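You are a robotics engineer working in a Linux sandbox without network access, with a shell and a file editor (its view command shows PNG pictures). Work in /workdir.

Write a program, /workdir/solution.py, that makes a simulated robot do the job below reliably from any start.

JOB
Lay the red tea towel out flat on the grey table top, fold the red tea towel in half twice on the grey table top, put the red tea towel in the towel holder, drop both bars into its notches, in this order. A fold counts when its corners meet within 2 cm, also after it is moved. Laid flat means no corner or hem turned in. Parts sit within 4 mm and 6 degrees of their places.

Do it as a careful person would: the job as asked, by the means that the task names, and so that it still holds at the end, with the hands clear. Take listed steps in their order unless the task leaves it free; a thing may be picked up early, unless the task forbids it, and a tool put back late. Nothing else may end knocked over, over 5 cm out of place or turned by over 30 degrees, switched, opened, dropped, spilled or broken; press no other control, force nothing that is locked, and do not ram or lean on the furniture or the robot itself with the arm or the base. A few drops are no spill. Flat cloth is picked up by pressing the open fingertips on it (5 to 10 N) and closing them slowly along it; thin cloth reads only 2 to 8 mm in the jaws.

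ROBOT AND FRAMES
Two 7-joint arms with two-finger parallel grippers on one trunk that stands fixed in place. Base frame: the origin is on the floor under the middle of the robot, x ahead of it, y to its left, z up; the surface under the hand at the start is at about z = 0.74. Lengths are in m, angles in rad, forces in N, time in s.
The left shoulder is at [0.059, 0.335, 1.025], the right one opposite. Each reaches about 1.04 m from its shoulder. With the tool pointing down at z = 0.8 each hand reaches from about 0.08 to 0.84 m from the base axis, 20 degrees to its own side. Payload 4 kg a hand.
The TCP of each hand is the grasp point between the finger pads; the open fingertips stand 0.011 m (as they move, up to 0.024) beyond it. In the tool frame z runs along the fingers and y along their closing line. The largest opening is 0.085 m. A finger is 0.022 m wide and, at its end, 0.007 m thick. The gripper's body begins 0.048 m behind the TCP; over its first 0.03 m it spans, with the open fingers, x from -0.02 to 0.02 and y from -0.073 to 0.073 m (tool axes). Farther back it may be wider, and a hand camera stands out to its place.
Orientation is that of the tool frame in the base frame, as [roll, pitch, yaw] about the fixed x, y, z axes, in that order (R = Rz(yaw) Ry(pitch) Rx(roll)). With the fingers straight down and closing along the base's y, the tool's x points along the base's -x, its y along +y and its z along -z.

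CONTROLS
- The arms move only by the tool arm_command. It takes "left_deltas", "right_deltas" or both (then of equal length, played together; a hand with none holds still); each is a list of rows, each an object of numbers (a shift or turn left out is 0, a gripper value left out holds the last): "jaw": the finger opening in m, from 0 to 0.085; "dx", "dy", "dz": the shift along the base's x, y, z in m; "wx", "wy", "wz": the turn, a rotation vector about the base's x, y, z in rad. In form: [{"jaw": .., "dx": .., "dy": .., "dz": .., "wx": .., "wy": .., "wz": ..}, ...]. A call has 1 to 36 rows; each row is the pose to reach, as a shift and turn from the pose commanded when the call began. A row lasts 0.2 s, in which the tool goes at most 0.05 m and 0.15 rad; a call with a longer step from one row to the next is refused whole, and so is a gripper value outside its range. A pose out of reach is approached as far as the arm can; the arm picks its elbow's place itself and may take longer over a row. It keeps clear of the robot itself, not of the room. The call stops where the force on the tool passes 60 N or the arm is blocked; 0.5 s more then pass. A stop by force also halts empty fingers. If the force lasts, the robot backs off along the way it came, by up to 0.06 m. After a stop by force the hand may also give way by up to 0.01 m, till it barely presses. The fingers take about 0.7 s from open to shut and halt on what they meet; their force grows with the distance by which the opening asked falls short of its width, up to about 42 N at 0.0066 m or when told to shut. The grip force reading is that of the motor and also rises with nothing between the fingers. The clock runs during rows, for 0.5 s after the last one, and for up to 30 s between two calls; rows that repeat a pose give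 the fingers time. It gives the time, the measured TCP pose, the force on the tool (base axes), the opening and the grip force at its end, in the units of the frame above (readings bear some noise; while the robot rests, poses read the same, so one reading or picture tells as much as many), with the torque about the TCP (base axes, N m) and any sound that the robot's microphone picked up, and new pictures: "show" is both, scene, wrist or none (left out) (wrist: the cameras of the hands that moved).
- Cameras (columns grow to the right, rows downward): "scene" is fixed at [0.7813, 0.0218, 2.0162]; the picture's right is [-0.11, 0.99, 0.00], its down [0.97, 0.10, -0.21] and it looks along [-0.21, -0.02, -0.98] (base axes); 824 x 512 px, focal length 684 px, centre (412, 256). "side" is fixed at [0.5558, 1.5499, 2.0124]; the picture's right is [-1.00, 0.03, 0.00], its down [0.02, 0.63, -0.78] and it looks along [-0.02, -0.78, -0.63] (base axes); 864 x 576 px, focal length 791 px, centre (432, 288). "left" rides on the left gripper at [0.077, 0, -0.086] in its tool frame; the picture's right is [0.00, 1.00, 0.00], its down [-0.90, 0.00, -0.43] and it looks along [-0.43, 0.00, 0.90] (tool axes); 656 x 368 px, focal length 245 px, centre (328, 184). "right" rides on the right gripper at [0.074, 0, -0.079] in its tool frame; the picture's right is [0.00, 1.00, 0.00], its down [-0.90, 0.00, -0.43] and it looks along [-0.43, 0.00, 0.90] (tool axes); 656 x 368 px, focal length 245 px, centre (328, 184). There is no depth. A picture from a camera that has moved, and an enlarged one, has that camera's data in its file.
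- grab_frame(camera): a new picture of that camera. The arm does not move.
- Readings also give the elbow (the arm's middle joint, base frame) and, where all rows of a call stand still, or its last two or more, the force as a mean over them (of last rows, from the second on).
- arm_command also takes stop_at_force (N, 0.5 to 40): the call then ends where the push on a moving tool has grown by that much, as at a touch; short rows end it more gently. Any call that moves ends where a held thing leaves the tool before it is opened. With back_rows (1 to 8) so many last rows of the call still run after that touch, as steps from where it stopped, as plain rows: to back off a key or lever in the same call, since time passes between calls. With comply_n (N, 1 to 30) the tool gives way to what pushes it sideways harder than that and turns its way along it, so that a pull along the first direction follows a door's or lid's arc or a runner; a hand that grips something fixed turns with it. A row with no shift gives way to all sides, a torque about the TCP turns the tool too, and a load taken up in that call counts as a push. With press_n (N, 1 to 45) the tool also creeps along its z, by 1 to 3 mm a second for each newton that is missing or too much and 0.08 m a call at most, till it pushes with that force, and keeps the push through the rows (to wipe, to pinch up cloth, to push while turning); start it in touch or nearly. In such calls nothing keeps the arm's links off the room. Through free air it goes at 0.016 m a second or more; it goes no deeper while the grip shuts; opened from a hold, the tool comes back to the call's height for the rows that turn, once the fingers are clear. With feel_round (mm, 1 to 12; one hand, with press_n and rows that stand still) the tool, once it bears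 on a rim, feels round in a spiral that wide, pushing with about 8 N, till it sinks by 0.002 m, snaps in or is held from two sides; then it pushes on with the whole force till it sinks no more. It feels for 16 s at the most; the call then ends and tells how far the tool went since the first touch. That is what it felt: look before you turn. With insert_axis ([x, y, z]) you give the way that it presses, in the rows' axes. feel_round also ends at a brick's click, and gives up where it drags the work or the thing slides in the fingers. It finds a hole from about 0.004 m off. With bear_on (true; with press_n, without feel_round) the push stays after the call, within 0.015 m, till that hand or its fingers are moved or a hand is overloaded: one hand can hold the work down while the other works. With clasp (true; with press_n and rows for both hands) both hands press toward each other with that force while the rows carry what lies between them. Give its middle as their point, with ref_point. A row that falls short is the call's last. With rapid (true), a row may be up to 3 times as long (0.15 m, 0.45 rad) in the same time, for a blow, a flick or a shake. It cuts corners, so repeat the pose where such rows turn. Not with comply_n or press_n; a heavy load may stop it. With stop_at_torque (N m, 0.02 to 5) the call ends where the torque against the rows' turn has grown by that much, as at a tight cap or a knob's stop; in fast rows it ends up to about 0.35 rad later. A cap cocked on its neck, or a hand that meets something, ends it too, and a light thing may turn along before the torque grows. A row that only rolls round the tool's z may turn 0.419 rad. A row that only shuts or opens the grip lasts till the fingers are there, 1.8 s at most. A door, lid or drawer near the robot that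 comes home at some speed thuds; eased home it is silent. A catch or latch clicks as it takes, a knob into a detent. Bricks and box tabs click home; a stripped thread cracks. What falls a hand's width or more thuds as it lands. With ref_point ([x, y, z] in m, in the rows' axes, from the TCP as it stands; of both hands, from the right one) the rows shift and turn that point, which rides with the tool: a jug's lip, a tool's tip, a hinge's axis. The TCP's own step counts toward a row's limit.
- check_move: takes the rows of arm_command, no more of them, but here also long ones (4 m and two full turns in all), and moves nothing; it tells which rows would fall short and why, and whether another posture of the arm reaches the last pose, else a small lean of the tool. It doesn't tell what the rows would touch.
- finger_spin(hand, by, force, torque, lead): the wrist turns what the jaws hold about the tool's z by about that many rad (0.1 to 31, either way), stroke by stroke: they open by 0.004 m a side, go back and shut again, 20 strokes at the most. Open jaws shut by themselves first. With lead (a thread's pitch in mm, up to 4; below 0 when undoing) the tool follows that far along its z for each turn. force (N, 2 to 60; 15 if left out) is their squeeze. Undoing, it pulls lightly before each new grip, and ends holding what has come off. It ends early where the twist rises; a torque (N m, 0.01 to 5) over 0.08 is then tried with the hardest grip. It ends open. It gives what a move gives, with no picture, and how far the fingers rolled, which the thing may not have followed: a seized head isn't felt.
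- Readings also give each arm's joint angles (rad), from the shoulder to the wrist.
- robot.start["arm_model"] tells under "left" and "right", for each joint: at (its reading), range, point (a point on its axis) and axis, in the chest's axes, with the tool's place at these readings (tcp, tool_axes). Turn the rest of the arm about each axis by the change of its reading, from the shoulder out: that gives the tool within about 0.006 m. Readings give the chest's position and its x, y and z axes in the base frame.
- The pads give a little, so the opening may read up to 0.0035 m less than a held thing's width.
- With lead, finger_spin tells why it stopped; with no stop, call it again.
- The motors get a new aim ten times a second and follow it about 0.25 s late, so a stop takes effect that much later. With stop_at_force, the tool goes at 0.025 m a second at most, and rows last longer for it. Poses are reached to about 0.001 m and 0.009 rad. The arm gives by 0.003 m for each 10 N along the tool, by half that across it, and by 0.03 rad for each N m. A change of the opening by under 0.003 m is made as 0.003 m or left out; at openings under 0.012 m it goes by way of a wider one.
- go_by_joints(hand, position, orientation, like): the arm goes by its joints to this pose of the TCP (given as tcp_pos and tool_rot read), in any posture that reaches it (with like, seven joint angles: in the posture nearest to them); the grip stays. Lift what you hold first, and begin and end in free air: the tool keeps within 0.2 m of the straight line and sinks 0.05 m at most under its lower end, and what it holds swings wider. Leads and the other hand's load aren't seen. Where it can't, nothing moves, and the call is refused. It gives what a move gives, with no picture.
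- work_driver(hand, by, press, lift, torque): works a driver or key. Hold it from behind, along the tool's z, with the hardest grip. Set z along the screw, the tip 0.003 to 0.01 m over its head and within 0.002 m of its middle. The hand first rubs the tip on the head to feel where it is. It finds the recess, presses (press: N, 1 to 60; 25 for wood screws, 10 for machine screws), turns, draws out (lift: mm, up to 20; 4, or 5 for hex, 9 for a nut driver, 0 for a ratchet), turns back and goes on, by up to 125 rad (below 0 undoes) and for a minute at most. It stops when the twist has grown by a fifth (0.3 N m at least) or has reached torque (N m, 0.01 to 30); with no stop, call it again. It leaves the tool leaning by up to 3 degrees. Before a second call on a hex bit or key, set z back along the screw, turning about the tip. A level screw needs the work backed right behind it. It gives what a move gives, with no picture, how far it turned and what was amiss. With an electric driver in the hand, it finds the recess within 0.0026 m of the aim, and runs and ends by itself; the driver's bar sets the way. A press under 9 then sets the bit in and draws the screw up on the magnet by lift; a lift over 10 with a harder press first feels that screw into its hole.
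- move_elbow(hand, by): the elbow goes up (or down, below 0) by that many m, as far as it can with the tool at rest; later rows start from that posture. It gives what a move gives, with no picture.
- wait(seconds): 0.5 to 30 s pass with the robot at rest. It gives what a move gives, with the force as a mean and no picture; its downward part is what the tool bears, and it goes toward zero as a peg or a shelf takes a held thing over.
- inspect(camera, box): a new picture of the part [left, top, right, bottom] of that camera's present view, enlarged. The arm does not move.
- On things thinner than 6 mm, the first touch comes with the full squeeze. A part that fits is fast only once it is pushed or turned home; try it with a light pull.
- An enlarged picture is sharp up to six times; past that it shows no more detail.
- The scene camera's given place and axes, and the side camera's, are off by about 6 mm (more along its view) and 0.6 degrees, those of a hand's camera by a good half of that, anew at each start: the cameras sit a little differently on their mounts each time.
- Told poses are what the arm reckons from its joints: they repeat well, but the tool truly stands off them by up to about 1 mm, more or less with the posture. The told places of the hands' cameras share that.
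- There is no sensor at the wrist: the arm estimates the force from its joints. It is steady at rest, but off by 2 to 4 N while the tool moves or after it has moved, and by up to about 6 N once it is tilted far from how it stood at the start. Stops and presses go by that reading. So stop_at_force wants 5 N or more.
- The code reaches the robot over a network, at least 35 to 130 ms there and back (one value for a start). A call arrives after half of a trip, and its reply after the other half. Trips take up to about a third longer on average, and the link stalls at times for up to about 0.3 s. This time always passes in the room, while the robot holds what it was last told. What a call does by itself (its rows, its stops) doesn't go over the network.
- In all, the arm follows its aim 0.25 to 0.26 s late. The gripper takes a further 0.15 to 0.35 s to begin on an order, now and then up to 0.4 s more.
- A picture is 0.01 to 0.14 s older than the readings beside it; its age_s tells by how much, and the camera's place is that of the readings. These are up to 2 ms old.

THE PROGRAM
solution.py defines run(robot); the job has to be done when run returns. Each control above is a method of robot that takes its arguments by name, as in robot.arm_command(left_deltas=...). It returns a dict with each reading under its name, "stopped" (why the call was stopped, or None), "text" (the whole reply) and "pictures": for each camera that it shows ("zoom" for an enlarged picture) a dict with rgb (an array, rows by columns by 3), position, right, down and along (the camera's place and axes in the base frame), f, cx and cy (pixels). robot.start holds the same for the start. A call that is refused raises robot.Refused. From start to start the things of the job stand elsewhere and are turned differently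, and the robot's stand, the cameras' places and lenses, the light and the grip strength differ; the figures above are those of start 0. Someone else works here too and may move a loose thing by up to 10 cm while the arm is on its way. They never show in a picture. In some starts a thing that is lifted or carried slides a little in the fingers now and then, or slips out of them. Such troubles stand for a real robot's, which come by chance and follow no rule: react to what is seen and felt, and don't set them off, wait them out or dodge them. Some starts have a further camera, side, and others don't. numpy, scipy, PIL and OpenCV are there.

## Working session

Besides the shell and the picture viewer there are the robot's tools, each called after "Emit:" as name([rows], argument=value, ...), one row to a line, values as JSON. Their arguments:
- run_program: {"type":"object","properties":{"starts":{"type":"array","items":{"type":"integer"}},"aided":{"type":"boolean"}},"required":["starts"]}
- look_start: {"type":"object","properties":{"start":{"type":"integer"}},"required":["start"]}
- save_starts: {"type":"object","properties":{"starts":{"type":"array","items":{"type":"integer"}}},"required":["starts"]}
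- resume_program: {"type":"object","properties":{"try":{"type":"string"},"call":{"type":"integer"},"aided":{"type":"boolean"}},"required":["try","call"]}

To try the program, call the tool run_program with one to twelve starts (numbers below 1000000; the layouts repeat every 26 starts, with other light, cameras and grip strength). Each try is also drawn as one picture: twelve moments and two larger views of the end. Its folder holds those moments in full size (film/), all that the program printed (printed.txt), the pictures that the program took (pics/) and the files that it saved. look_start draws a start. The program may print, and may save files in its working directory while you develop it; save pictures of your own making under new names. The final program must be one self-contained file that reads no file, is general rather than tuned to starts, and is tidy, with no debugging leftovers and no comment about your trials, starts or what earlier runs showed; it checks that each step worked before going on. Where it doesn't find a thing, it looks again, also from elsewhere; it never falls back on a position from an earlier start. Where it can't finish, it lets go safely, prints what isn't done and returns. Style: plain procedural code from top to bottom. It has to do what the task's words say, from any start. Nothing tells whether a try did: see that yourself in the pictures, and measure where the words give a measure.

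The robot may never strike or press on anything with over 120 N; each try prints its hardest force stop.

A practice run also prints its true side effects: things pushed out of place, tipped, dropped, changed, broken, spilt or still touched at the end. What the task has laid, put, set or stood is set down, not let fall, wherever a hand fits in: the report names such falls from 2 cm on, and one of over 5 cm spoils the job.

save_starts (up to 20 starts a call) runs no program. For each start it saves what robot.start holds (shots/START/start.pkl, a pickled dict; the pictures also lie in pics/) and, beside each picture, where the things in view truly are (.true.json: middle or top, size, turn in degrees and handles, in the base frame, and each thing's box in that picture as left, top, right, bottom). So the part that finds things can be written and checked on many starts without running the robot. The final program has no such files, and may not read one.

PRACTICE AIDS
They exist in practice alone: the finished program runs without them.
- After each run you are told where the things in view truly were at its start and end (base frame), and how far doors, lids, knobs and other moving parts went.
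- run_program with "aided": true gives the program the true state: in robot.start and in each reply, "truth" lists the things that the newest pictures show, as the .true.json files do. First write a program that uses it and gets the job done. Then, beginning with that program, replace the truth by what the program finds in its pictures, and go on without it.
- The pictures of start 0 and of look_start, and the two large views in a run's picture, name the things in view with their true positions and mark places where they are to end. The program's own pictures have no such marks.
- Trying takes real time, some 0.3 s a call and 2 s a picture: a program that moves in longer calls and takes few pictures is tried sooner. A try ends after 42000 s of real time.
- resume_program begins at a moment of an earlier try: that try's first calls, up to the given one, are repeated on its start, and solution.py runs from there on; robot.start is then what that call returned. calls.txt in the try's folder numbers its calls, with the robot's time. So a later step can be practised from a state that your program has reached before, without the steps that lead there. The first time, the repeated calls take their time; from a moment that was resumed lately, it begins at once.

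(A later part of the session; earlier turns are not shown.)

```bash
cd /workdir; cat core.py; cat dev.py; cat main.py
```

```text
import itertools
import math

import cv2
import numpy as np
from scipy import ndimage, optimize
from scipy.spatial.transform import Rotation

HANDS = ("left", "right")
OTHER = {"left": "right", "right": "left"}
SIDE = {"left": 1.0, "right": -1.0}
SHOULDER = {"left": np.array([0.06, 0.333, 1.025]), "right": np.array([0.06, -0.333, 1.025])}
UPPER_ARM, FOREARM, ARM_RADIUS, WRIST_TO_TIP, TCP_TO_TIP = 0.4208, 0.3143, 0.048, 0.3335, 0.024
HAND_BALLS = np.array([[0, -0.02, -0.02, 0.02], [0, 0.02, -0.02, 0.02], [0, -0.045, -0.075, 0.027], [0, 0.045, -0.075, 0.027],
                       [0, 0, -0.12, 0.04], [0, 0, -0.17, 0.042], [0, 0, -0.22, 0.045], [0, 0, -0.275, 0.046], [0.076, 0, -0.12, 0.023],
                       [0.047, -0.025, -0.18, 0.026], [0.047, 0.025, -0.18, 0.026], [-0.046, 0, -0.128, 0.027]])
CAMERA = np.array([0.076, 0.0, -0.107])
DOWN = np.diag([-1.0, 1.0, -1.0])
UP = np.array([0.0, 0.0, 1.0])
TOP, TABLE = 0.74, (0.69, 0.998)
LONG, SHORT, FIRM, TWO_LAYERS = 0.50, 0.345, 0.0016, 0.00215
HOLDER, RIM, NOTCH_AT, NOTCH_FLOOR = np.array([0.252, 0.332]), 0.029, 0.07, 0.046
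BAR, SHAFT, CAP, CARRY = 0.28, 0.014, 0.022, 0.09
END_INSET, GLIDE, BLUNT, PATIENCE = 0.018, 0.0038, 0.012, 800.0
SWING = ((0.07, 0.06, 0.14, 0.4, 0.0), (0.15, 0.11, 0.2, 0.9, 0.0), (0.23, 0.13, 0.22, 1.57, 0.0), (0.3, 0.13, 0.22, 2.5, 0.15), (0.35, 0.13, 0.215, 3.1, 0.4))
LANDING = ((0.054, (0.08, 0.1), 0.6), (0.016, (0.037, 0.05), 0.7), (-0.006, (0.011, 0.018), 0.7))
EVERYWHERE = (np.array([0.15, -1.1]), np.array([1.15, 0.7]))
S = {"mount": {hand: np.zeros(6) for hand in HANDS}, "calibrated": False, "wall": -2.0}


class Trouble(Exception):
    """The job cannot go on."""


class Retry(Exception):
    """A step went wrong and has to begin again with a new look."""


# ---------------------------------------------------------------- geometry

def norm(v):
    return float(np.linalg.norm(v))


def unit(v):
    v = np.asarray(v, float)
    return v / (norm(v) + 1e-12)


def along(angle):
    return np.array([np.cos(angle), np.sin(angle)])


def heading(v):
    return math.atan2(v[1], v[0])


def across(v):
    return np.array([-v[1], v[0]])


def wrap(angle, period=2 * math.pi):
    return (angle + period / 2) % period - period / 2


def at(xy, height):
    """The point that lies so high over the table top."""
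    return np.array([xy[0], xy[1], TOP + height])


def turn(vector):
    return cv2.Rodrigues(np.asarray(vector, float))[0]


def turn_vector(matrix):
    return Rotation.from_matrix(matrix).as_rotvec()


def tool_axes(yaw, lean):
    """Fingers down, turned by yaw (0: camera toward the robot), then leant so that they point along lean."""
    return turn([lean[1], -lean[0], 0.0]) @ turn([0.0, 0.0, yaw]) @ DOWN


def yaw_and_lean(axes, about):
    """The yaw, wound as near to about as can be, and the lean of a tool with these axes."""
    lean = unit(axes[:2, 2]) * math.acos(np.clip(-axes[2, 2], -1, 1))
    yaw = heading(tool_axes(0.0, lean).T @ axes[:, 1] * [-1, 1, 1]) - math.pi / 2
    return {"yaw": about + wrap(yaw - about), "lean": lean}


# ---------------------------------------------------------------- reach

def posture(hand, tip, axes):
    """Shoulder-to-wrist distance and wrist bend, with the elbow up."""
    z = axes[:, 2]
    wrist = tip - WRIST_TO_TIP * z - SHOULDER[hand]
    span = norm(wrist)
    rise = math.acos(np.clip((UPPER_ARM ** 2 + span ** 2 - FOREARM ** 2) / (2 * UPPER_ARM * span), -1, 1))
    out = wrist / span
    elbow = UPPER_ARM * (math.cos(rise) * out + math.sin(rise) * unit(UP - out[2] * out))
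    return span, math.acos(np.clip(unit(wrist - elbow) @ z, -1, 1))


def reach_lean(hand, tip, lean=(0.0, 0.0), way=None, most=1.6):
    """The lean nearest to the wished one, changed along way, with which the arm reaches tip; None if none does."""
    outward = unit((tip - SHOULDER[hand])[:2])
    way = outward if way is None else way * np.sign(way @ outward + 1e-9)
    lean = np.asarray(lean, float)
    sign = -1.0 if posture(hand, tip, tool_axes(0.0, lean))[0] < 0.275 else 1.0
    for extra in np.arange(0.0, most, 0.02):
        span, bend = posture(hand, tip, tool_axes(0.0, lean + sign * extra * way))
        if 0.275 <= span <= 0.712 and bend <= 1.9:
            return lean + sign * extra * way
    return None


def yaw_room(hand, tip, yaw):
    """How far the last joint stays from its ends."""
    return math.pi - abs(yaw - heading(tip - SHOULDER[hand]) - math.pi)


def pick_yaw(hand, tip, closing, near=None, then=()):
    """A yaw that shuts the fingers along closing and leaves room for the later (tip, turn) pairs."""
    near = S[hand]["yaw"] if near is None else near
    first = wrap(heading(closing) - math.pi / 2, math.pi)

    def cost(yaw):
        room = min([yaw_room(hand, tip, yaw)] + [yaw_room(hand, p, yaw + by) for p, by in then])
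        return abs(yaw - near) + 40 * max(0.0, 0.3 - room)

    return min((first + k * math.pi for k in range(-1, 4)), key=cost)


# ---------------------------------------------------------------- the arms' postures

def joints_of(hand):
    return np.array(S["now"][hand + "_joint angles"], float)


def arm_at(hand, joints):
    """The places of the arm's joints and of its TCP, the tool's axes, and how the tool follows each joint."""
    model, rotation, shift = S["arms"][hand], np.eye(3), np.array(S["now"]["chest position"], float)
    points, axes = [], []
    for point, axis, angle in zip(model["point"], model["axis"], joints - model["at"]):
        points.append(rotation @ point + shift)
        axes.append(rotation @ axis)
        rotation = turn(axes[-1] * angle) @ rotation
        shift = points[-1] - rotation @ point
    points, axes = np.array(points + [rotation @ model["tcp"] + shift]), np.array(axes)
    return points, rotation @ np.transpose(model["tool_axes"]), np.hstack([np.cross(axes, points[-1] - points[:-1]), axes]).T


def follow(hand, joints, state):
    """The joint angles that the arm takes for a hand state: it turns its joints as little as it can."""
    aim = tool_axes(state["yaw"], state["lean"])
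    for _ in range(2):
        points, axes, slopes = arm_at(hand, joints)
        error = np.r_[state["tip"] - TCP_TO_TIP * aim[:, 2] - points[-1], turn_vector(aim @ axes.T)]
        joints = joints + slopes.T @ np.linalg.solve(slopes @ slopes.T + 1e-4 * np.eye(6), error)
    return joints


def forecast(hand, joints, path):
    return np.array([joints := follow(hand, joints, state) for state in path])


def wall_gap(hand, course):
    """How near the elbow comes to the wall along the table's right edge."""
    return min(arm_at(hand, joints)[0][3, 1] for joints in course) - ARM_RADIUS - S["wall"]


def strain(hand, course):
    """How far the arm comes too near the wall or its joints' ends, or is left with its elbow aside; 0 if all is easy."""
    low, high = np.transpose(S["arms"][hand]["range"])
    ends = max(0.0, 0.07 - np.min([course - low, high - course]))
    return 40 * max(0.0, 0.045 - wall_gap(hand, course)) + 10 * ends + max(0.0, abs(course[-1, 2]) - 0.6)


def set_elbow(hand, path):
    """Swings the elbow, with the hand where it is, to the place from which the path is easiest; in small steps if it holds something."""
    choices = {0: joints_of(hand)}
    for sense in (1, -1):
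        joints, swing = choices[0], sense * np.eye(7)[2]
        for step in range(1, 22):
            idle = np.linalg.svd(arm_at(hand, joints)[2])[2][-1]
            swing = idle * np.sign(idle @ swing)
            choices[sense * step] = joints = follow(hand, joints + 0.1 * swing, S[hand])

    def cost(step):
        course = forecast(hand, choices[step], [S[hand]] + path[::-2][::-1])
        aside = np.abs(course[:, 2])
        return strain(hand, course) + 0.2 * (aside.mean() + aside[-1]) + 0.005 * abs(step)

    best, now = min(range(-21, 22, 3), key=cost), S["now"]
    for step in range(best, 0, -np.sign(best) * (3 if holds(hand) else 12) or 1)[::-1]:
        try:
            note(S["robot"].go_by_joints(hand=hand, position=now[hand + "_tcp_pos"], orientation=now[hand + "_tool_rot"], like=choices[step].tolist()))
        except S["robot"].Refused as why:
            log("   elbow refused", str(why)[:150])
            return
        log("   elbow", hand, choices[0][2], choices[step][2], joints_of(hand)[2], round(S["now"]["time_s"] - now["time_s"], 1), S["now"]["stopped"])


def clearance(joints):
    """The least gap between the two hands and arms."""
    balls = []
    for hand in HANDS:
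        points, axes, _ = arm_at(hand, joints[hand])
        arm = np.vstack([np.linspace(points[5], points[3], 7), np.linspace(points[3], points[1], 8)])
        balls.append((np.vstack([points[-1] + (HAND_BALLS[:, :3] + TCP_TO_TIP * UP) @ axes.T, arm]), np.r_[HAND_BALLS[:, 3], [ARM_RADIUS] * len(arm)]))
    (p, r), (q, s) = balls
    return float(np.min(np.linalg.norm(p[:, None] - q, axis=2) - r[:, None] - s))


def prepare(paths):
    """Sets the elbows of hands in free air for their paths, and makes sure that the arms meet neither the wall nor each other."""
    count = len(next(iter(paths.values())))
    courses = {hand: np.tile(joints_of(hand), (count + 1, 1)) for hand in HANDS}
    for hand, path in paths.items():
        courses[hand] = forecast(hand, joints_of(hand), [S[hand]] + path)
        if S[hand]["tip"][2] > TOP + 0.075 and strain(hand, courses[hand][1:]) > (0.4 if holds(hand) else 0.0):
            if P.get("v"): log("   strain", hand, courses[hand][1:].min(0), courses[hand][1:].max(0), wall_gap(hand, courses[hand]))
            set_elbow(hand, path)
            courses[hand] = forecast(hand, joints_of(hand), [S[hand]] + path)
        watch(hand, courses[hand])
        if wall_gap(hand, courses[hand]) < min(0.008, wall_gap(hand, courses[hand][:1]) - 0.003):
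            raise Retry("an elbow would meet the wall")
    gaps = [clearance({hand: courses[hand][i] for hand in HANDS}) for i in range(count + 1)]
    if min(gaps) < 0.03: log("   tight", min(gaps), int(np.argmin(gaps)), count)
    if min(gaps) < min(0.005, gaps[0] - 0.003):
        raise Retry("the arms would meet")


# ---------------------------------------------------------------- moving

def note(reply, zoomed=None):
    """Keeps the newest readings, and corrects the hand cameras' pictures by what is known of their mounts."""
    if "left_tcp_pos" in reply:
        S["now"] = reply
    pics = reply.get("pictures") or {}
    for name, hand in (("left", "left"), ("right", "right"), ("zoom", zoomed)):
        if name in pics and hand in HANDS:
            pics[name] = {**remounted(pics[name], S["mount"][hand]), "jaw": width(hand)}
    if "truth" in reply:
        S["truth"] = reply["truth"]
    return reply


def time_left():
    return S["now"]["time_s"] < PATIENCE


def tool_pose(hand):
    now = S["now"]
    return np.array(now[hand + "_tcp_pos"], float), Rotation.from_euler("xyz", now[hand + "_tool_rot"]).as_matrix()


def tip_of(hand):
    tcp, axes = tool_pose(hand)
    return tcp + TCP_TO_TIP * axes[:, 2]


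def width(hand):
    return S["now"][hand + "_width"]


def holds(hand):
    return S[hand]["jaw"] == 0.0 and width(hand) > 0.0007


def read_hand(hand):
    """Takes the hand's place, yaw and lean from the readings; the yaw's winding comes from the last joint."""
    about = heading(tip_of(hand) - SHOULDER[hand]) + math.pi - SIDE[hand] * joints_of(hand)[6]
    if hand in S and abs(about - S[hand]["yaw"]) > 2.8: log("   winding", hand, about, S[hand]["yaw"])
    S[hand] = {"tip": tip_of(hand), **yaw_and_lean(tool_pose(hand)[1], about), "jaw": S.get(hand, {}).get("jaw")}


def play(paths, **options):
    """Plays lists of hand states, one for each row, in as many calls as it takes."""
    count = len(next(iter(paths.values())))
    prepare(paths)
    size = math.ceil(count / math.ceil(count / 36))
    for first in range(0, count, size):
        rows = {}
        for hand, path in paths.items():
            tcp, axes = tool_pose(hand)
            rows[hand + "_deltas"] = []
            for state in path[first:first + size]:
                aim = tool_axes(state["yaw"], state["lean"])
                step = np.r_[state["tip"] - TCP_TO_TIP * aim[:, 2] - tcp, turn_vector(aim @ axes.T)]
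                row = dict(zip(("dx", "dy", "dz", "wx", "wy", "wz"), map(float, step)))
                if state["jaw"] is not None:
                    row["jaw"] = float(state["jaw"])
                rows[hand + "_deltas"].append(row)
        last = first + size >= count
        try:
            reply = note(S["robot"].arm_command(**rows, **{k: v for k, v in options.items() if last or k != "show"}))
        except S["robot"].Refused as why:
            raise Retry(str(why)) from why
        missed = 0.0
        trace(rows, options)
        for hand, path in paths.items():
            S[hand] = dict(path[min(first + size, count) - 1])
            miss = norm(tip_of(hand) - S[hand]["tip"])
            if miss > 0.008 or reply["stopped"]:
                log("   off", hand, round(miss, 4), (reply["stopped"] or "")[:60], [x[:400] for x in reply["text"].split("\n") if "short" in x])
            missed = max(missed, miss)
            read_hand(hand)
        if reply["stopped"] and "stop_at_force" in options and "left the tool" not in reply["stopped"]:
            break
        if reply["stopped"] or missed > 0.05:
            raise Retry(reply["stopped"] or "a hand fell short of its goal")
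    return reply


def go_home():
    """Takes each arm, by its joints, to the posture in which it began."""
    start, done = S["robot"].start, []
    for hand in HANDS * 2:
        try:
            if hand not in done:
                note(S["robot"].go_by_joints(hand=hand, position=start[hand + "_tcp_pos"], orientation=start[hand + "_tool_rot"], like=start[hand + "_joint angles"]))
                done.append(hand)
        except S["robot"].Refused as why:
            log("   home refused", str(why)[:150])
            continue
        read_hand(hand)


def between(hand, a, b, part):
    state = {k: a[k] + (b[k] - a[k]) * part for k in ("tip", "yaw", "lean")}
    lean = reach_lean(hand, state["tip"], state["lean"])
    state["lean"] = state["lean"] if lean is None else lean
    state["jaw"] = b["jaw"]
    return state


def row_load(a, b, speed):
    """The step from one hand state to the next, as a part of what one row may hold."""
    ra, rb = tool_axes(a["yaw"], a["lean"]), tool_axes(b["yaw"], b["lean"])
    shift = norm(b["tip"] - a["tip"] - TCP_TO_TIP * (rb[:, 2] - ra[:, 2]))
    return max(shift / (0.2 * speed), norm(turn_vector(rb @ ra.T)) / 0.14)


def move(goals, speed=0.23, hold=0, **options):
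    """Moves the hands together through their lists of goals (tip, yaw, lean, jaw; what is left out stays)."""
    goals = {h: g if isinstance(g, list) else [g] for h, g in goals.items()}
    ends = {h: dict(S[h]) for h in goals}
    paths = {h: [dict(S[h])] for h in goals}
    for leg in range(max(len(g) for g in goals.values())):
< truncated lines 351-532 >
...index, s) - 10, 50, 80))) % len(line)]) for s in (1, -1))
    angle = math.acos(np.clip(u @ v, -1, 1))
    point = crossing(p, u, q, v) if 0.9 < angle < 2.3 else line[index]
    blunt = off_outline(view, point)
    point = point if blunt < 0.012 else line[index]
    inward = unit(unit(p - line[index]) + unit(q - line[index]) + 0.3 * across(line[(index + 1) % len(line)] - line[index - 1]) / 0.002 * (angle > 2.3))
    weave = weave_match(view, point + 0.05 * inward, along(heading(inward) + math.pi / 4))
    around = point + 0.08 * along(np.linspace(0.0, 2 * math.pi, 72, endpoint=False)).T
    return {"point": point, "inward": inward, "edges": (u, v), "angle": angle, "blunt": blunt, "weave": weave.real, "plain": abs(weave),
            "bulk": 4 * np.mean(read_off(view, "mask", around)),
            "clean": abs(angle - math.pi / 2) < 0.27 and blunt < 0.01 and max(su, sv) < 0.0017 and weave.real > 0.42}


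def find_tips(view):
    """The pointed places of the outline that are seen whole."""
    line = view["outline"]
    ahead, behind = np.roll(line, -22, 0) - line, line - np.roll(line, 22, 0)
    bend = np.arctan2(behind[:, 0] * ahead[:, 1] - behind[:, 1] * ahead[:, 0], np.sum(ahead * behind, 1))
    peaks = (bend > 0.7) & (bend == ndimage.maximum_filter1d(bend, 41, mode="wrap"))
    return [tip_at(view, i) for i in np.flatnonzero(peaks & ndimage.minimum_filter1d(view["free"], 41, mode="wrap"))]


def corner_toward(view, way):
    """The corner that lies farthest along way, where its two hems would meet if it were not turned in; None if it is not square."""
    line = view["outline"]
    index = np.argmax(line @ way - 9 * ~view["free"])
    hems = []
    for sense in (1, -1):
        fits = {k: fit_line(line[(index + sense * np.arange(k, k + 60)) % len(line)]) for k in range(8, 56, 6)}
        hems.append(fits[min(fits, key=lambda k: fits[k][2] + 1.5e-5 * k)])
    (p, u, su), (q, v, sv) = hems
    point, inward, angle = crossing(p, u, q, v), unit(u + v), math.acos(np.clip(u @ v, -1, 1))
    blunt, weave = off_outline(view, point), weave_match(view, point + 0.06 * inward, along(heading(inward) + math.pi / 4)).real
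    if 1.2 < angle < 2.0 and max(su, sv) < 0.003 and blunt < 0.035 and weave > 0.3:
        return {"point": point, "inward": inward, "edges": (u, v), "angle": angle, "blunt": blunt, "weave": weave, "clean": blunt < BLUNT}
    return None
import time, pickle, os, re
T0=time.time()
START=int(re.search(r'start(\d+)',os.getcwd()).group(1)) if 'start' in os.getcwd() else -1
def log(*a):
    with open('log.txt','a') as f: print(*[np.round(x,3).tolist() if isinstance(x,np.ndarray) else round(x,4) if isinstance(x,float) else x for x in a],file=f)
def begin(robot):
    S['robot']=robot; note(robot.start); S['arms']=robot.start['arm_model']
    for h in HANDS: read_hand(h)
    S['cams']=dict(robot.start.get('pictures') or {}); log(P)
def cam(name):
    if name not in S['cams']:
        S['cams'][name]=note(S['robot'].grab_frame(camera=name))['pictures'][name]
    return S['cams'][name]
def thing(name,key=None):
    return [t for t in S['truth'] if t['name']==name and (key is None or key in t)]
def tc(): return np.array(thing('red tea towel')[0]['own_corners'])
def st(tag):
    n=S['now']; t=thing('red tea towel') if 'truth' in S else None
    log(f"[{tag}] t={n['time_s']} real={time.time()-T0:.0f}", *(f"{h[0]}:{np.round(tip_of(h),3).tolist()} y{math.degrees(S[h]['yaw']):.0f} w={n[h+'_width']} F={n[h+'_contact_force']}" for h in HANDS))
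    if t and tag[0]!='_': log('      ',t[0]['own_corners'],t[0]['lies_open'],t[0]['top_z'], {k:v for k,v in t[0].items() if k not in ('name','centre','corners','top_z','own_corners','lies_open','box')} or '')
NS=[0]
def keep(tag,rgb):
    NS[0]+=1; cv2.imwrite(f'v{NS[0]:02d}_{tag}.jpg',np.clip(rgb,0,255).astype(np.uint8)[...,::-1],[cv2.IMWRITE_JPEG_QUALITY,90])
def zoom(name,c,r,tag=None):
    if name=='side' and 'side' not in S['cams']: name='scene'
    pic=cam(name); u=project(pic,c); k=pic['f']*r/((np.array(c)-pic['position'])@pic['along']); h,w=pic['rgb'].shape[:2]
    b=[max(0,u[0]-k*w/h),max(0,u[1]-k),min(w,u[0]+k*w/h),min(h,u[1]+k)]
    try: p=note(S['robot'].inspect(camera=name,box=[int(x) for x in b]))['pictures']['zoom']
    except Exception as e: log('zoom failed',e); return None
    if tag: keep(tag,p['rgb'])
    return p
def snap(name,tag=None):
    p=note(S['robot'].grab_frame(camera=name))['pictures'][name]
    if tag: keep(tag,p['rgb'])
    return p
def draw(view,tips=(),marks=()):
    im=np.ascontiguousarray(np.clip(view['rgb'],0,255).astype(np.uint8)); im[~view['known']]//=3
    P=lambda p:tuple(int(round(x)) for x in ((np.asarray(p)[:2]-view['low'])/view['cell'])[::-1])
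    for p,f in zip(view['outline'][::2],view['free'][::2]): cv2.circle(im,P(p),0,(0,255,0) if f else (255,0,255))
    for t in tips:
        for e in t['edges']: cv2.line(im,P(t['point']),P(t['point']+0.03*e),(0,0,255),1)
        cv2.putText(im,f"{math.degrees(t['angle']):.0f} b{t['blunt']*1000:.0f} w{t['weave']:.1f}",(min(P(t['point'])[0],im.shape[1]-140),P(t['point'])[1]),0,0.45,(0,255,255) if t['clean'] else (255,255,0),1)
    for m in marks: cv2.circle(im,P(m),4,(0,255,255),1)
    return im
def show(tag,view,tips=(),marks=(),pics=None):
    if view is None: log('no view',tag); return
    if 'truth' in S and thing('red tea towel'): marks=list(marks)+list(tc())
    keep(tag,draw(view,tips,marks))
    if pics: pickle.dump((pics,S.get('truth')),open(f'v{NS[0]:02d}_{tag}.pkl','wb'))
def jaws(h,tag):
    if not P.get('jaws'): return
    p=note(S['robot'].inspect(camera=h,box=[228,150,428,262]))['pictures']['zoom']; keep(tag+h[0],p['rgb'])
P=dict(jaws=0,cap=520)
class Cap(BaseException): pass
def jw(h,tag): keep(tag,note(S['robot'].inspect(camera=h,box=[218,126,438,250]))['pictures']['zoom']['rgb'])
def set_table(tb):
    near=tb[0]-0.345; S['wall']=tb[1]-0.499
    S['table']=dict(right=tb[1]-0.134,near=near,far=tb[0]+0.345,left=tb[1]+0.499,middle=tb[1]+0.183,front=max(near+0.035,0.37))
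def gaps():
    if 'truth' not in S or not thing('red tea towel'): return ''
    c=tc(); return np.round([norm(c[i]-c[j]) for i,j in ((0,1),(3,2),(0,3),(1,2),(0,2),(1,3))],3)
def truth_of(name):
    return [(t['centre'],t['yaw'],t.get('tilt')) for t in thing(name,'centre')] if 'truth' in S else ''
def dump(tag,pic):
    pickle.dump((pic,S.get('truth')),open(f'v{NS[0]:02d}_{tag}.pkl','wb'))
def restore(robot,folder,jaws=None):
    import ast
    S['robot']=robot; note(robot.start); S['cams']={}; S['arms']=robot.start.get('arm_model') or pickle.load(open('/workdir/shots/13/start.pkl','rb'))['arm_model']
    for h in HANDS:
        read_hand(h); S[h]['jaw']=0.0 if width(h)<0.012 else None
    lines=open(f'/workdir/runs/{folder}/log.txt').read().split('\n')
    z=[l for l in lines if l.startswith('zone')][0]
    S['table']=ast.literal_eval(z[5:z.index('}')+1]); S['holder']=np.array(ast.literal_eval(z[z.index('}')+2:z.index(']')+1]))
    S['wall']=S['table']['left']-TABLE[1]
    m=[np.array(ast.literal_eval(l[6:l.index(']')+1])) for l in lines if l.startswith('mount')]
    if m: S['mount']=dict(zip(HANDS,m)); S['calibrated']=True
    with open('log.txt','a') as f:
        print(z,file=f)
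        for l in lines:
            if l.startswith('mount'): print(l,file=f)
TR=[]
def trace(rows,options):
    if S['now']['time_s']>P['cap']: raise Cap()
    n=S['now']; TR.append((rows,{k:v for k,v in options.items()},{k:v for k,v in n.items() if k.endswith(('angles','elbow','tcp_pos','tool_rot')) or k=='time_s'}))
    pickle.dump(TR,open('joints.pkl','wb'))
def watch(hand,course):
    low,high=np.transpose(S['arms'][hand]['range']); room=np.minimum(course-low,high-course).min(0); w=wall_gap(hand,course)
    if room.min()<0.05 or w<0.03: log('   watch',hand,'joint',int(room.argmin())+1,float(room.min()),'wall',float(w))
def on_plane(pic, pixels, z):
    px = np.asarray(pixels, float)
    ray = pic["along"] + ((px[..., :1] - pic["cx"]) * pic["right"] + (px[..., 1:] - pic["cy"]) * pic["down"]) / pic["f"]
    return pic["position"] + ray * (z - pic["position"][2]) / ray[..., 2:]
def sides(box,length,breadth,what):
    try: c=corners_of(box); w=box['way']
    except Retry: return
    log('SIDES',what,np.array([length,breadth]),'len l/r',np.array([(c[2]-c[0])@w,(c[3]-c[1])@w])-length,'br behind/ahead',np.array([(c[0]-c[1])@across(w),(c[2]-c[3])@across(w)])-breadth,gaps(),tc() if 'truth' in S and thing('red tea towel') else '')
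BATCH=[1,2,3,5,8,11,13,18,4,6,15,17]
V=BATCH.index(START) if START in BATCH else 0
BLUNT=(0.009,0.012)[V%2]
def kin():
    if P.get('fake') or 'truth' not in S or not thing('red tea towel'): return
    c=tc(); k=c[np.argsort(-c[:,2])[:2]] if S['left']['tip'][2]>0.8 else c[np.argsort(np.linalg.norm(c-S['left']['tip'],axis=1))[:4]]
    log('   in tool',((k-tip_of('left'))@tool_pose('left')[1]*1000).round().astype(int).tolist())
def sidelook(tag):
    c=tc().mean(0)
    for yaw,d,h,tilt in ((math.pi,0.07,0.035,1.1),):
        pic=look({'left':[{'tip':at(c[:2]+[0,0.12],0.12),'jaw':0.085},{'tip':at(c[:2]+[-0.03,d],h+0.04),'yaw':yaw,'lean':(0,-tilt)}]})['left']
        z=enlarged('left',pic,c+np.array([[-.03,.02,-.02],[.08,-.06,.03],[-.03,-.06,.03],[.08,.02,-.02]])); keep(tag,z['rgb']); dump(tag,z)
def saved_view(folder):
    import glob
    pics,_=pickle.load(open(sorted(glob.glob(f'/workdir/runs/{folder}/v*_measure.pkl'))[-1],'rb')); return zone_view(pics,0.004)
def snaps(tag,hands=('left',)):
    if P.get('fake') or not P.get('jaws'): return
    for h in hands:
        p=snap(h,tag+h[0]); dump(tag+h[0],p)
def kpair():
    c=tc(); return c[np.argsort(np.linalg.norm(c-S['right']['tip'],axis=1))[:2]]
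def krel(tag,guess):
    if P.get('fake') or 'truth' not in S or not thing('red tea towel'): return
    k=kpair(); log(tag,'K-guess',k[0]-guess,k[1]-guess,'lean',S['right']['lean'])
_run=run
def run(robot):
    try: _run(robot)
    except Cap: log('TROUBLE time cap'); st('end'); log('gaps',gaps())
# ---------------------------------------------------------------- the job

def find_holder():
    """Finds the holder roughly in the first pictures, or else in new ones with the hands moved aside."""
    pics = [S["now"]["pictures"][name] for name in ("scene", "right", "left")]
    for y in (0.45, 0.15, None):
        for pic in pics:
            if (pose := rough_holder(pic, *EVERYWHERE)) is not None:
                return pose
        if y is not None:
            pics = list(look({h: {"tip": at([0.4, SIDE[h] * y], 0.4), "yaw": math.pi} for h in HANDS}).values()) + [grab("scene")]
    raise Trouble("the holder is not found")


def table_edges(pics):
    x, y = S["holder"][:2]
    return np.array([table_edge(pics, (0.12, y + 0.26), (x - 0.1, y + 0.7), 0, 1),
                     table_edge(pics, (x - 0.2, y + 0.55), (x + 0.25, y + 1.0), 1, -1)], float)


def set_zone(near, left, right):
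    S["wall"] = left - TABLE[1]
    S["table"] = {"near": near, "front": max(near + 0.035, 0.37), "far": near + TABLE[0], "left": left, "right": right,
                  "middle": max((left + right) / 2, right + LONG / 2 + 0.025)}


def find_zone(scene):
    """Finds the table's near and left edges and the room that holder and bars leave; an edge counts once two looks agree on it."""
    x, y = S["holder"][:2]
    seen = [table_edges([scene])]
    near, left = np.where(np.isnan(seen[0]), (x - 0.3, y + 0.8), seen[0])
    set_zone(near, left, y + HOLDER[1] / 2)
    edges = np.full(2, np.nan)
    for step in (0.1, 0.03, 0.17, 0.0):
        seen.append(table_edges(survey_pictures(S["table"]["front"] + step)))
        edges = np.where(np.isnan(edges) & (np.abs(seen[-1] - seen[:-1]) < 0.035).any(0), seen[-1], edges)
        log("edges", seen[0], seen[-1])
        if not np.isnan(edges).any():
            break
    else:
        raise Trouble("the table's edges are not found")
    xy = S["holder"][:2] - [0.12, 0.0]
    pic = look({"right": over("right", xy, math.pi, 0.47)})["right"]
    pose = rough_holder(pic, xy - 0.4, xy + 0.4)
    S["holder"] = S["holder"] if pose is None else pose
    ends = [bar[1] + abs(math.sin(bar[2])) * BAR / 2 for bar in rough_bars(pic, xy - 0.4, xy + 0.4)]
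    set_zone(*edges, max([p[1] for p in box_corners(S["holder"], HOLDER, 0.0)] + ends))
    log("zone", {k: round(float(v), 3) for k, v in S["table"].items()}, S["holder"], np.array(ends))


def find_things():
    """Finds the holder, the table's edges and the free room on the table."""
    for _ in range(3):
        try:
            S["holder"] = find_holder()
            find_zone(S["robot"].start["pictures"]["scene"])
            return
        except Retry as why:
            log("again:", str(why)[:70])
            go_home()
    raise Trouble("the table cannot be looked over")


def stow_towel():
    """Lays the towel flat, folds it twice and puts it in the holder; whenever a check fails, it begins again."""
    begun = carried = False
    while time_left():
        try:
            if carried:
                let_go(["right"])
                fetch_back()
                carried = False
            if begun:
                recover()
            begun = True
            flat = lay_flat(); log("FLAT")
            first_fold(flat); log("FOLD1")
            strip = measure(survey(), 0.004)
            check_strip(strip, flat)
            middle = second_fold(strip); log("FOLD2")
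            stack = see_stack("right", middle, along(see_holder()[0][2] - math.pi / 2)); st("stack")
            check_stack(stack, flat, 0.012)
            carried = True
            into_holder(stack); log("IN")
            check_in_holder(flat)
            return
        except Retry as why:
            log("AGAIN:", str(why)[:70])
    raise Trouble("the folds did not come right")


def clear_hands():
    """Sets down what a hand still holds, and takes both hands clear of the things."""
    try:
        if holds("right") and width("right") > SHAFT - 0.005:
            lower({"tip": at(S["right"]["tip"], 0.003)})
            let_go(["right"], jaw=0.026)
        elif any(holds(hand) for hand in HANDS):
            recover()
        move({h: {"tip": at(S[h]["tip"], max(0.25, S[h]["tip"][2] - TOP)), "jaw": 0.06} for h in HANDS})
    except Retry:
        go_home()


def run(robot):
    S.update(robot=robot, arms=robot.start["arm_model"]); begin(robot)
    note(robot.start)
    for hand in HANDS:
        read_hand(hand)
    steps = [(find_things, "finding the things"), (stow_towel, "laying, folding and stowing the towel"), (drop_bars, "dropping the bars into their notches")]
    try:
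        while steps:
            steps[0][0]()
            steps.pop(0)
        print("The towel lies folded in the holder, and both bars sit in their notches."); log("BARS")
    except (Trouble, Retry) as why:
        print("Not done: %s (%s)." % ("; ".join(name for _, name in steps), why)); log("TROUBLE", why)
    clear_hands()
    st("end"); log("gaps", gaps(), truth_of("towel holder"), truth_of("dark wooden bar"))
```

```bash
cd /workdir; sed -n 345,540p core.py
```

```text
def move(goals, speed=0.23, hold=0, **options):
    """Moves the hands together through their lists of goals (tip, yaw, lean, jaw; what is left out stays)."""
    goals = {h: g if isinstance(g, list) else [g] for h, g in goals.items()}
    ends = {h: dict(S[h]) for h in goals}
    paths = {h: [dict(S[h])] for h in goals}
    for leg in range(max(len(g) for g in goals.values())):
        starts = ends
        ends = {h: {**starts[h], **(g[leg] if leg < len(g) else {})} for h, g in goals.items()}
        for end in ends.values():
            end["tip"], end["lean"] = np.asarray(end["tip"], float), np.asarray(end["lean"], float)
        parts = np.linspace(0.0, 1.0, 13)
        fine = {h: [paths[h][-1]] + [between(h, starts[h], ends[h], p) for p in parts[1:]] for h in goals}
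        loads = np.max([[row_load(a, b, speed) for a, b in zip(f, f[1:])] for f in fine.values()], axis=0)
        total = np.r_[0.0, np.cumsum(loads + 1e-6)]
        for place in np.interp(np.linspace(0.0, total[-1], math.ceil(total[-1]) + 1)[1:], total, range(13)):
            i = min(int(place), 11)
            for h, f in fine.items():
                state = {k: f[i][k] + (f[i + 1][k] - f[i][k]) * (place - i) for k in ("tip", "yaw", "lean")}
                paths[h].append({**state, "jaw": ends[h]["jaw"]})
    return play({h: p[1:] + [p[-1]] * hold for h, p in paths.items()}, **options)


# ---------------------------------------------------------------- seeing

def project(pic, points):
    d = np.asarray(points, float) - pic["position"]
    depth = np.maximum(d @ pic["along"], 1e-6)
    return np.stack([pic["cx"] + pic["f"] * (d @ pic["right"]) / depth, pic["cy"] + pic["f"] * (d @ pic["down"]) / depth], -1)


def remounted(pic, fix):
    """The picture with its camera shifted and turned a little, both in the camera's own axes."""
    axes = np.array([pic["right"], pic["down"], pic["along"]], float)
    return {**pic, "position": pic["position"] + fix[:3] @ axes, **dict(zip(("right", "down", "along"), turn(fix[3:]) @ axes))}


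def grab(camera):
    return note(S["robot"].grab_frame(camera=camera))["pictures"][camera]


def enlarged(hand, pic, points):
    """A new, enlarged picture of the part of pic that holds the points."""
    px, size = project(pic, points), pic["rgb"].shape[1::-1]
    box = np.r_[np.clip(px.min(0), 0, np.subtract(size, 60)), np.clip(px.max(0), 60, size)]
    return note(S["robot"].inspect(camera=hand, box=[int(v) for v in box]), hand)["pictures"]["zoom"]


def over(hand, xy, yaw, height, ahead=0.17):
    """The goal at which the hand's camera is so high over the table and sees xy a little ahead, leaning round it for reach."""
    outward = unit(xy - SHOULDER[hand][:2])
    for angle in sorted(np.arange(-0.5, 0.9, 0.02), key=abs):
        axes = tool_axes(yaw, angle * outward)
        ray = axes @ [-ahead, 0.0, 1.0]
        tip = at(xy, 0.0) + ray * height / ray[2] - axes @ CAMERA
        span, bend = posture(hand, tip, axes)
        if 0.28 <= span <= 0.708 and bend <= 1.88:
            return {"tip": tip, "yaw": yaw, "lean": angle * outward}
    raise Retry("a place to be looked at is out of reach")


def look(goals):
    """Moves the hands to their goals and gives their cameras' pictures."""
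    reply = move(goals, hold=1, show="wrist")
    return {h: reply["pictures"][h] if h in reply["pictures"] else grab(h) for h in goals}


def disc(radius):
    return cv2.getStructuringElement(cv2.MORPH_ELLIPSE, (2 * radius + 1, 2 * radius + 1))


def sample(pic, points):
    """The picture's colours at a grid of points, and which of them it shows clear of the hand's own fingers."""
    px = (project(pic, points) - 0.5).astype(np.float32)
    rows, cols = pic["rgb"].shape[:2]
    shown = (px[..., 0] > 0) & (px[..., 0] < cols - 1) & (px[..., 1] > 0) & (px[..., 1] < rows - 1)
    if "jaw" in pic:
        u, v = np.abs(px[..., 0] - pic["cx"]) / pic["f"], (px[..., 1] - pic["cy"]) / pic["f"]
        gap = 4.0 * pic["jaw"]
        shown &= (v < 0.11) | (u > 0.12 + gap + 1.25 * (v - 0.11)) | ((u < gap - 0.05) & (v < 0.55))
    return cv2.remap(np.asarray(pic["rgb"], np.float32), px[..., 0], px[..., 1], cv2.INTER_LINEAR), shown


def from_above(pic, low, high, height, cell):
    """The picture redrawn on a level plane (rows along x, columns along y), and where it has something to show."""
    x, y = np.meshgrid(np.arange(low[0], high[0], cell), np.arange(low[1], high[1], cell), indexing="ij")
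    return sample(pic, np.stack([x, y, np.full_like(x, TOP + height)], -1))


def tints(rgb, shown):
    """Redness, yellowness and brightness as logarithms, each against the grey of the table."""
    r, g, b = np.moveaxis(np.log(rgb + 6.0), -1, 0)
    red, yellow, light = r - g, g - b, g
    grey = shown & (red < 0.24) & (yellow < 0.3) & (light > np.percentile(light[shown], 90) - 0.7)
    if grey.sum() < 50:
        grey = shown
    return [c - np.median(c[grey]) for c in (red, yellow, light)]


def cloth_view(pics, low, high, height=0.002, cell=0.001):
    """The towel seen from above in one or more pictures: its mask, its outline, and where nothing is known."""
    best = None
    for pic in pics:
        rgb, shown = from_above(pic, low, high, height, cell)
        if shown.sum() < 500:
            continue
        red, yellow, light = tints(cv2.GaussianBlur(rgb, (0, 0), 0.8), shown)
        dark = ((light < -0.8) & (red < 0.25)).astype(np.uint8)
        dark = cv2.dilate(cv2.morphologyEx(dark, cv2.MORPH_OPEN, disc(9)), disc(5))
        x, y = np.ogrid[low[0]:high[0]:cell, low[1]:high[1]:cell]
        range_ = np.sqrt((x - pic["position"][0]) ** 2 + (y - pic["position"][1]) ** 2 + (pic["position"][2] - TOP) ** 2)
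        layer = np.dstack([np.where(shown & (dark == 0), 1.0 / range_, 0.0), red, yellow, light, rgb])
        best = layer if best is None else np.where(layer[..., :1] > best[..., :1], layer, best)
    if best is None:
        return None
    known, red, yellow, light = best[..., 0] > 0, best[..., 1], best[..., 2], best[..., 3]
    strong = (known & (red > 0.5) & (yellow < 0.3 * red)).astype(np.uint8)
    strong = cv2.morphologyEx(strong, cv2.MORPH_OPEN, disc(2))
    pale = known & (red > 0.085) & (yellow < 0.6 * red + 0.06) & (cv2.dilate(strong, disc(13)) > 0)
    mask = cv2.morphologyEx(((strong > 0) | pale).astype(np.uint8), cv2.MORPH_OPEN, disc(1))
    mask = cv2.morphologyEx(np.pad(mask, 14), cv2.MORPH_CLOSE, disc(13))[14:-14, 14:-14].copy()
    contours = cv2.findContours(mask, cv2.RETR_EXTERNAL, cv2.CHAIN_APPROX_NONE)[0]
    contour = max(contours, key=cv2.contourArea, default=None)
    if contour is None or cv2.contourArea(contour) * cell ** 2 < 0.0006:
        return None
    mask = cv2.drawContours(np.zeros_like(mask), [contour], -1, 1, -1)
    cells = contour[:, 0, ::-1]
    edge = cv2.erode(np.pad(known, 1).astype(np.uint8), disc(5))[1:-1, 1:-1][cells[:, 0], cells[:, 1]] > 0
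    ring = ndimage.gaussian_filter1d(cells * cell + low, 1.5, axis=0, mode="wrap")
    run = np.r_[0.0, np.cumsum(np.linalg.norm(np.diff(ring, axis=0), axis=1))]
    even = np.arange(0.0, run[-1], 0.001)
    outline = np.stack([np.interp(even, run, ring[:, k]) for k in (0, 1)], -1)
    free = np.interp(even, run, edge.astype(float)) > 0.99
    if np.sum(outline[:, 0] * np.roll(outline[:, 1], -1) - outline[:, 1] * np.roll(outline[:, 0], -1)) < 0:
        outline, free = outline[::-1], free[::-1]
    return {"mask": mask, "known": known, "outline": outline, "free": free, "low": np.array(low), "cell": cell, "rgb": best[..., 4:],
            "red": red, "area": mask.sum() * cell ** 2, "middle": np.array(ndimage.center_of_mass(mask)) * cell + low}


def fit_line(points):
    """A point, the direction from the first point to the last, and the scatter about the line."""
    middle = points.mean(0)
    way = np.linalg.svd(points - middle, full_matrices=False)[2][0]
    way = way * np.sign(way @ (points[-1] - points[0]) + 1e-12)
    return middle, way, float(np.std((points - middle) @ across(way)))


def crossing(p, u, q, v):
    return p + u * ((q - p) @ across(v)) / (u @ across(v) + 1e-12)


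def read_off(view, layer, points):
    return ndimage.map_coordinates(view[layer], np.moveaxis((points - view["low"]) / view["cell"], -1, 0), order=1)


def off_outline(view, point):
    return float(np.min(np.linalg.norm(view["outline"] - point, axis=1)))


def straight_run(view, index, step):
    """How many outline points on from index, in the sense of step, stay on one straight line."""
    line = view["outline"]
    points = line[(index + step * np.arange(8, min(640, len(line) // 2))) % len(line)]
    run = 0
    for n in range(12, len(points), 4):
        chord = unit(points[n] - points[0])
        if np.abs((points[:n] - points[0]) @ across(chord)).max() > 0.003 + 0.000018 * n:
            break
        run = n
    return run + 8


def weave_match(view, xy, way, radius=0.033):
    """How the checks round xy run: the size of the number tells how plainly, its real part how well along and across way."""
    i, j = np.round((xy - view["low"]) / view["cell"]).astype(int)
    r = int(radius / view["cell"])
    box = np.s_[max(i - r, 0):max(i + r, 2), max(j - r, 0):max(j + r, 2)]
    inside = cv2.erode(view["mask"] & view["known"], disc(3))[box]
    if inside.sum() < 200:
        return 0j
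    dx, dy = np.gradient(cv2.GaussianBlur(view["red"][box], (0, 0), 1.5))
    weight = (dx ** 2 + dy ** 2) * inside
    return np.sum(weight * np.exp(4j * (np.arctan2(dy, dx) - heading(way)))) / (weight.sum() + 1e-9)


def tip_at(view, index):
    """The place of the outline at index as a tip: its point, its inward way, and whether it looks like a flat corner of the towel."""
    line = view["outline"]
    (p, u, su), (q, v, sv) = (fit_line(line[(index + s * np.arange(8, np.clip(straight_run(view, index, s) - 10, 50, 80))) % len(line)]) for s in (1, -1))
    angle = math.acos(np.clip(u @ v, -1, 1))
    point = crossing(p, u, q, v) if 0.9 < angle < 2.3 else line[index]
    blunt = off_outline(view, point)
    point = point if blunt < 0.012 else line[index]
    inward = unit(unit(p - line[index]) + unit(q - line[index]) + 0.3 * across(line[(index + 1) % len(line)] - line[index - 1]) / 0.002 * (angle > 2.3))
    weave = weave_match(view, point + 0.05 * inward, along(heading(inward) + math.pi / 4))
    around = point + 0.08 * along(np.linspace(0.0, 2 * math.pi, 72, endpoint=False)).T
    return {"point": point, "inward": inward, "edges": (u, v), "angle": angle, "blunt": blunt, "weave": weave.real, "plain": abs(weave),
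```

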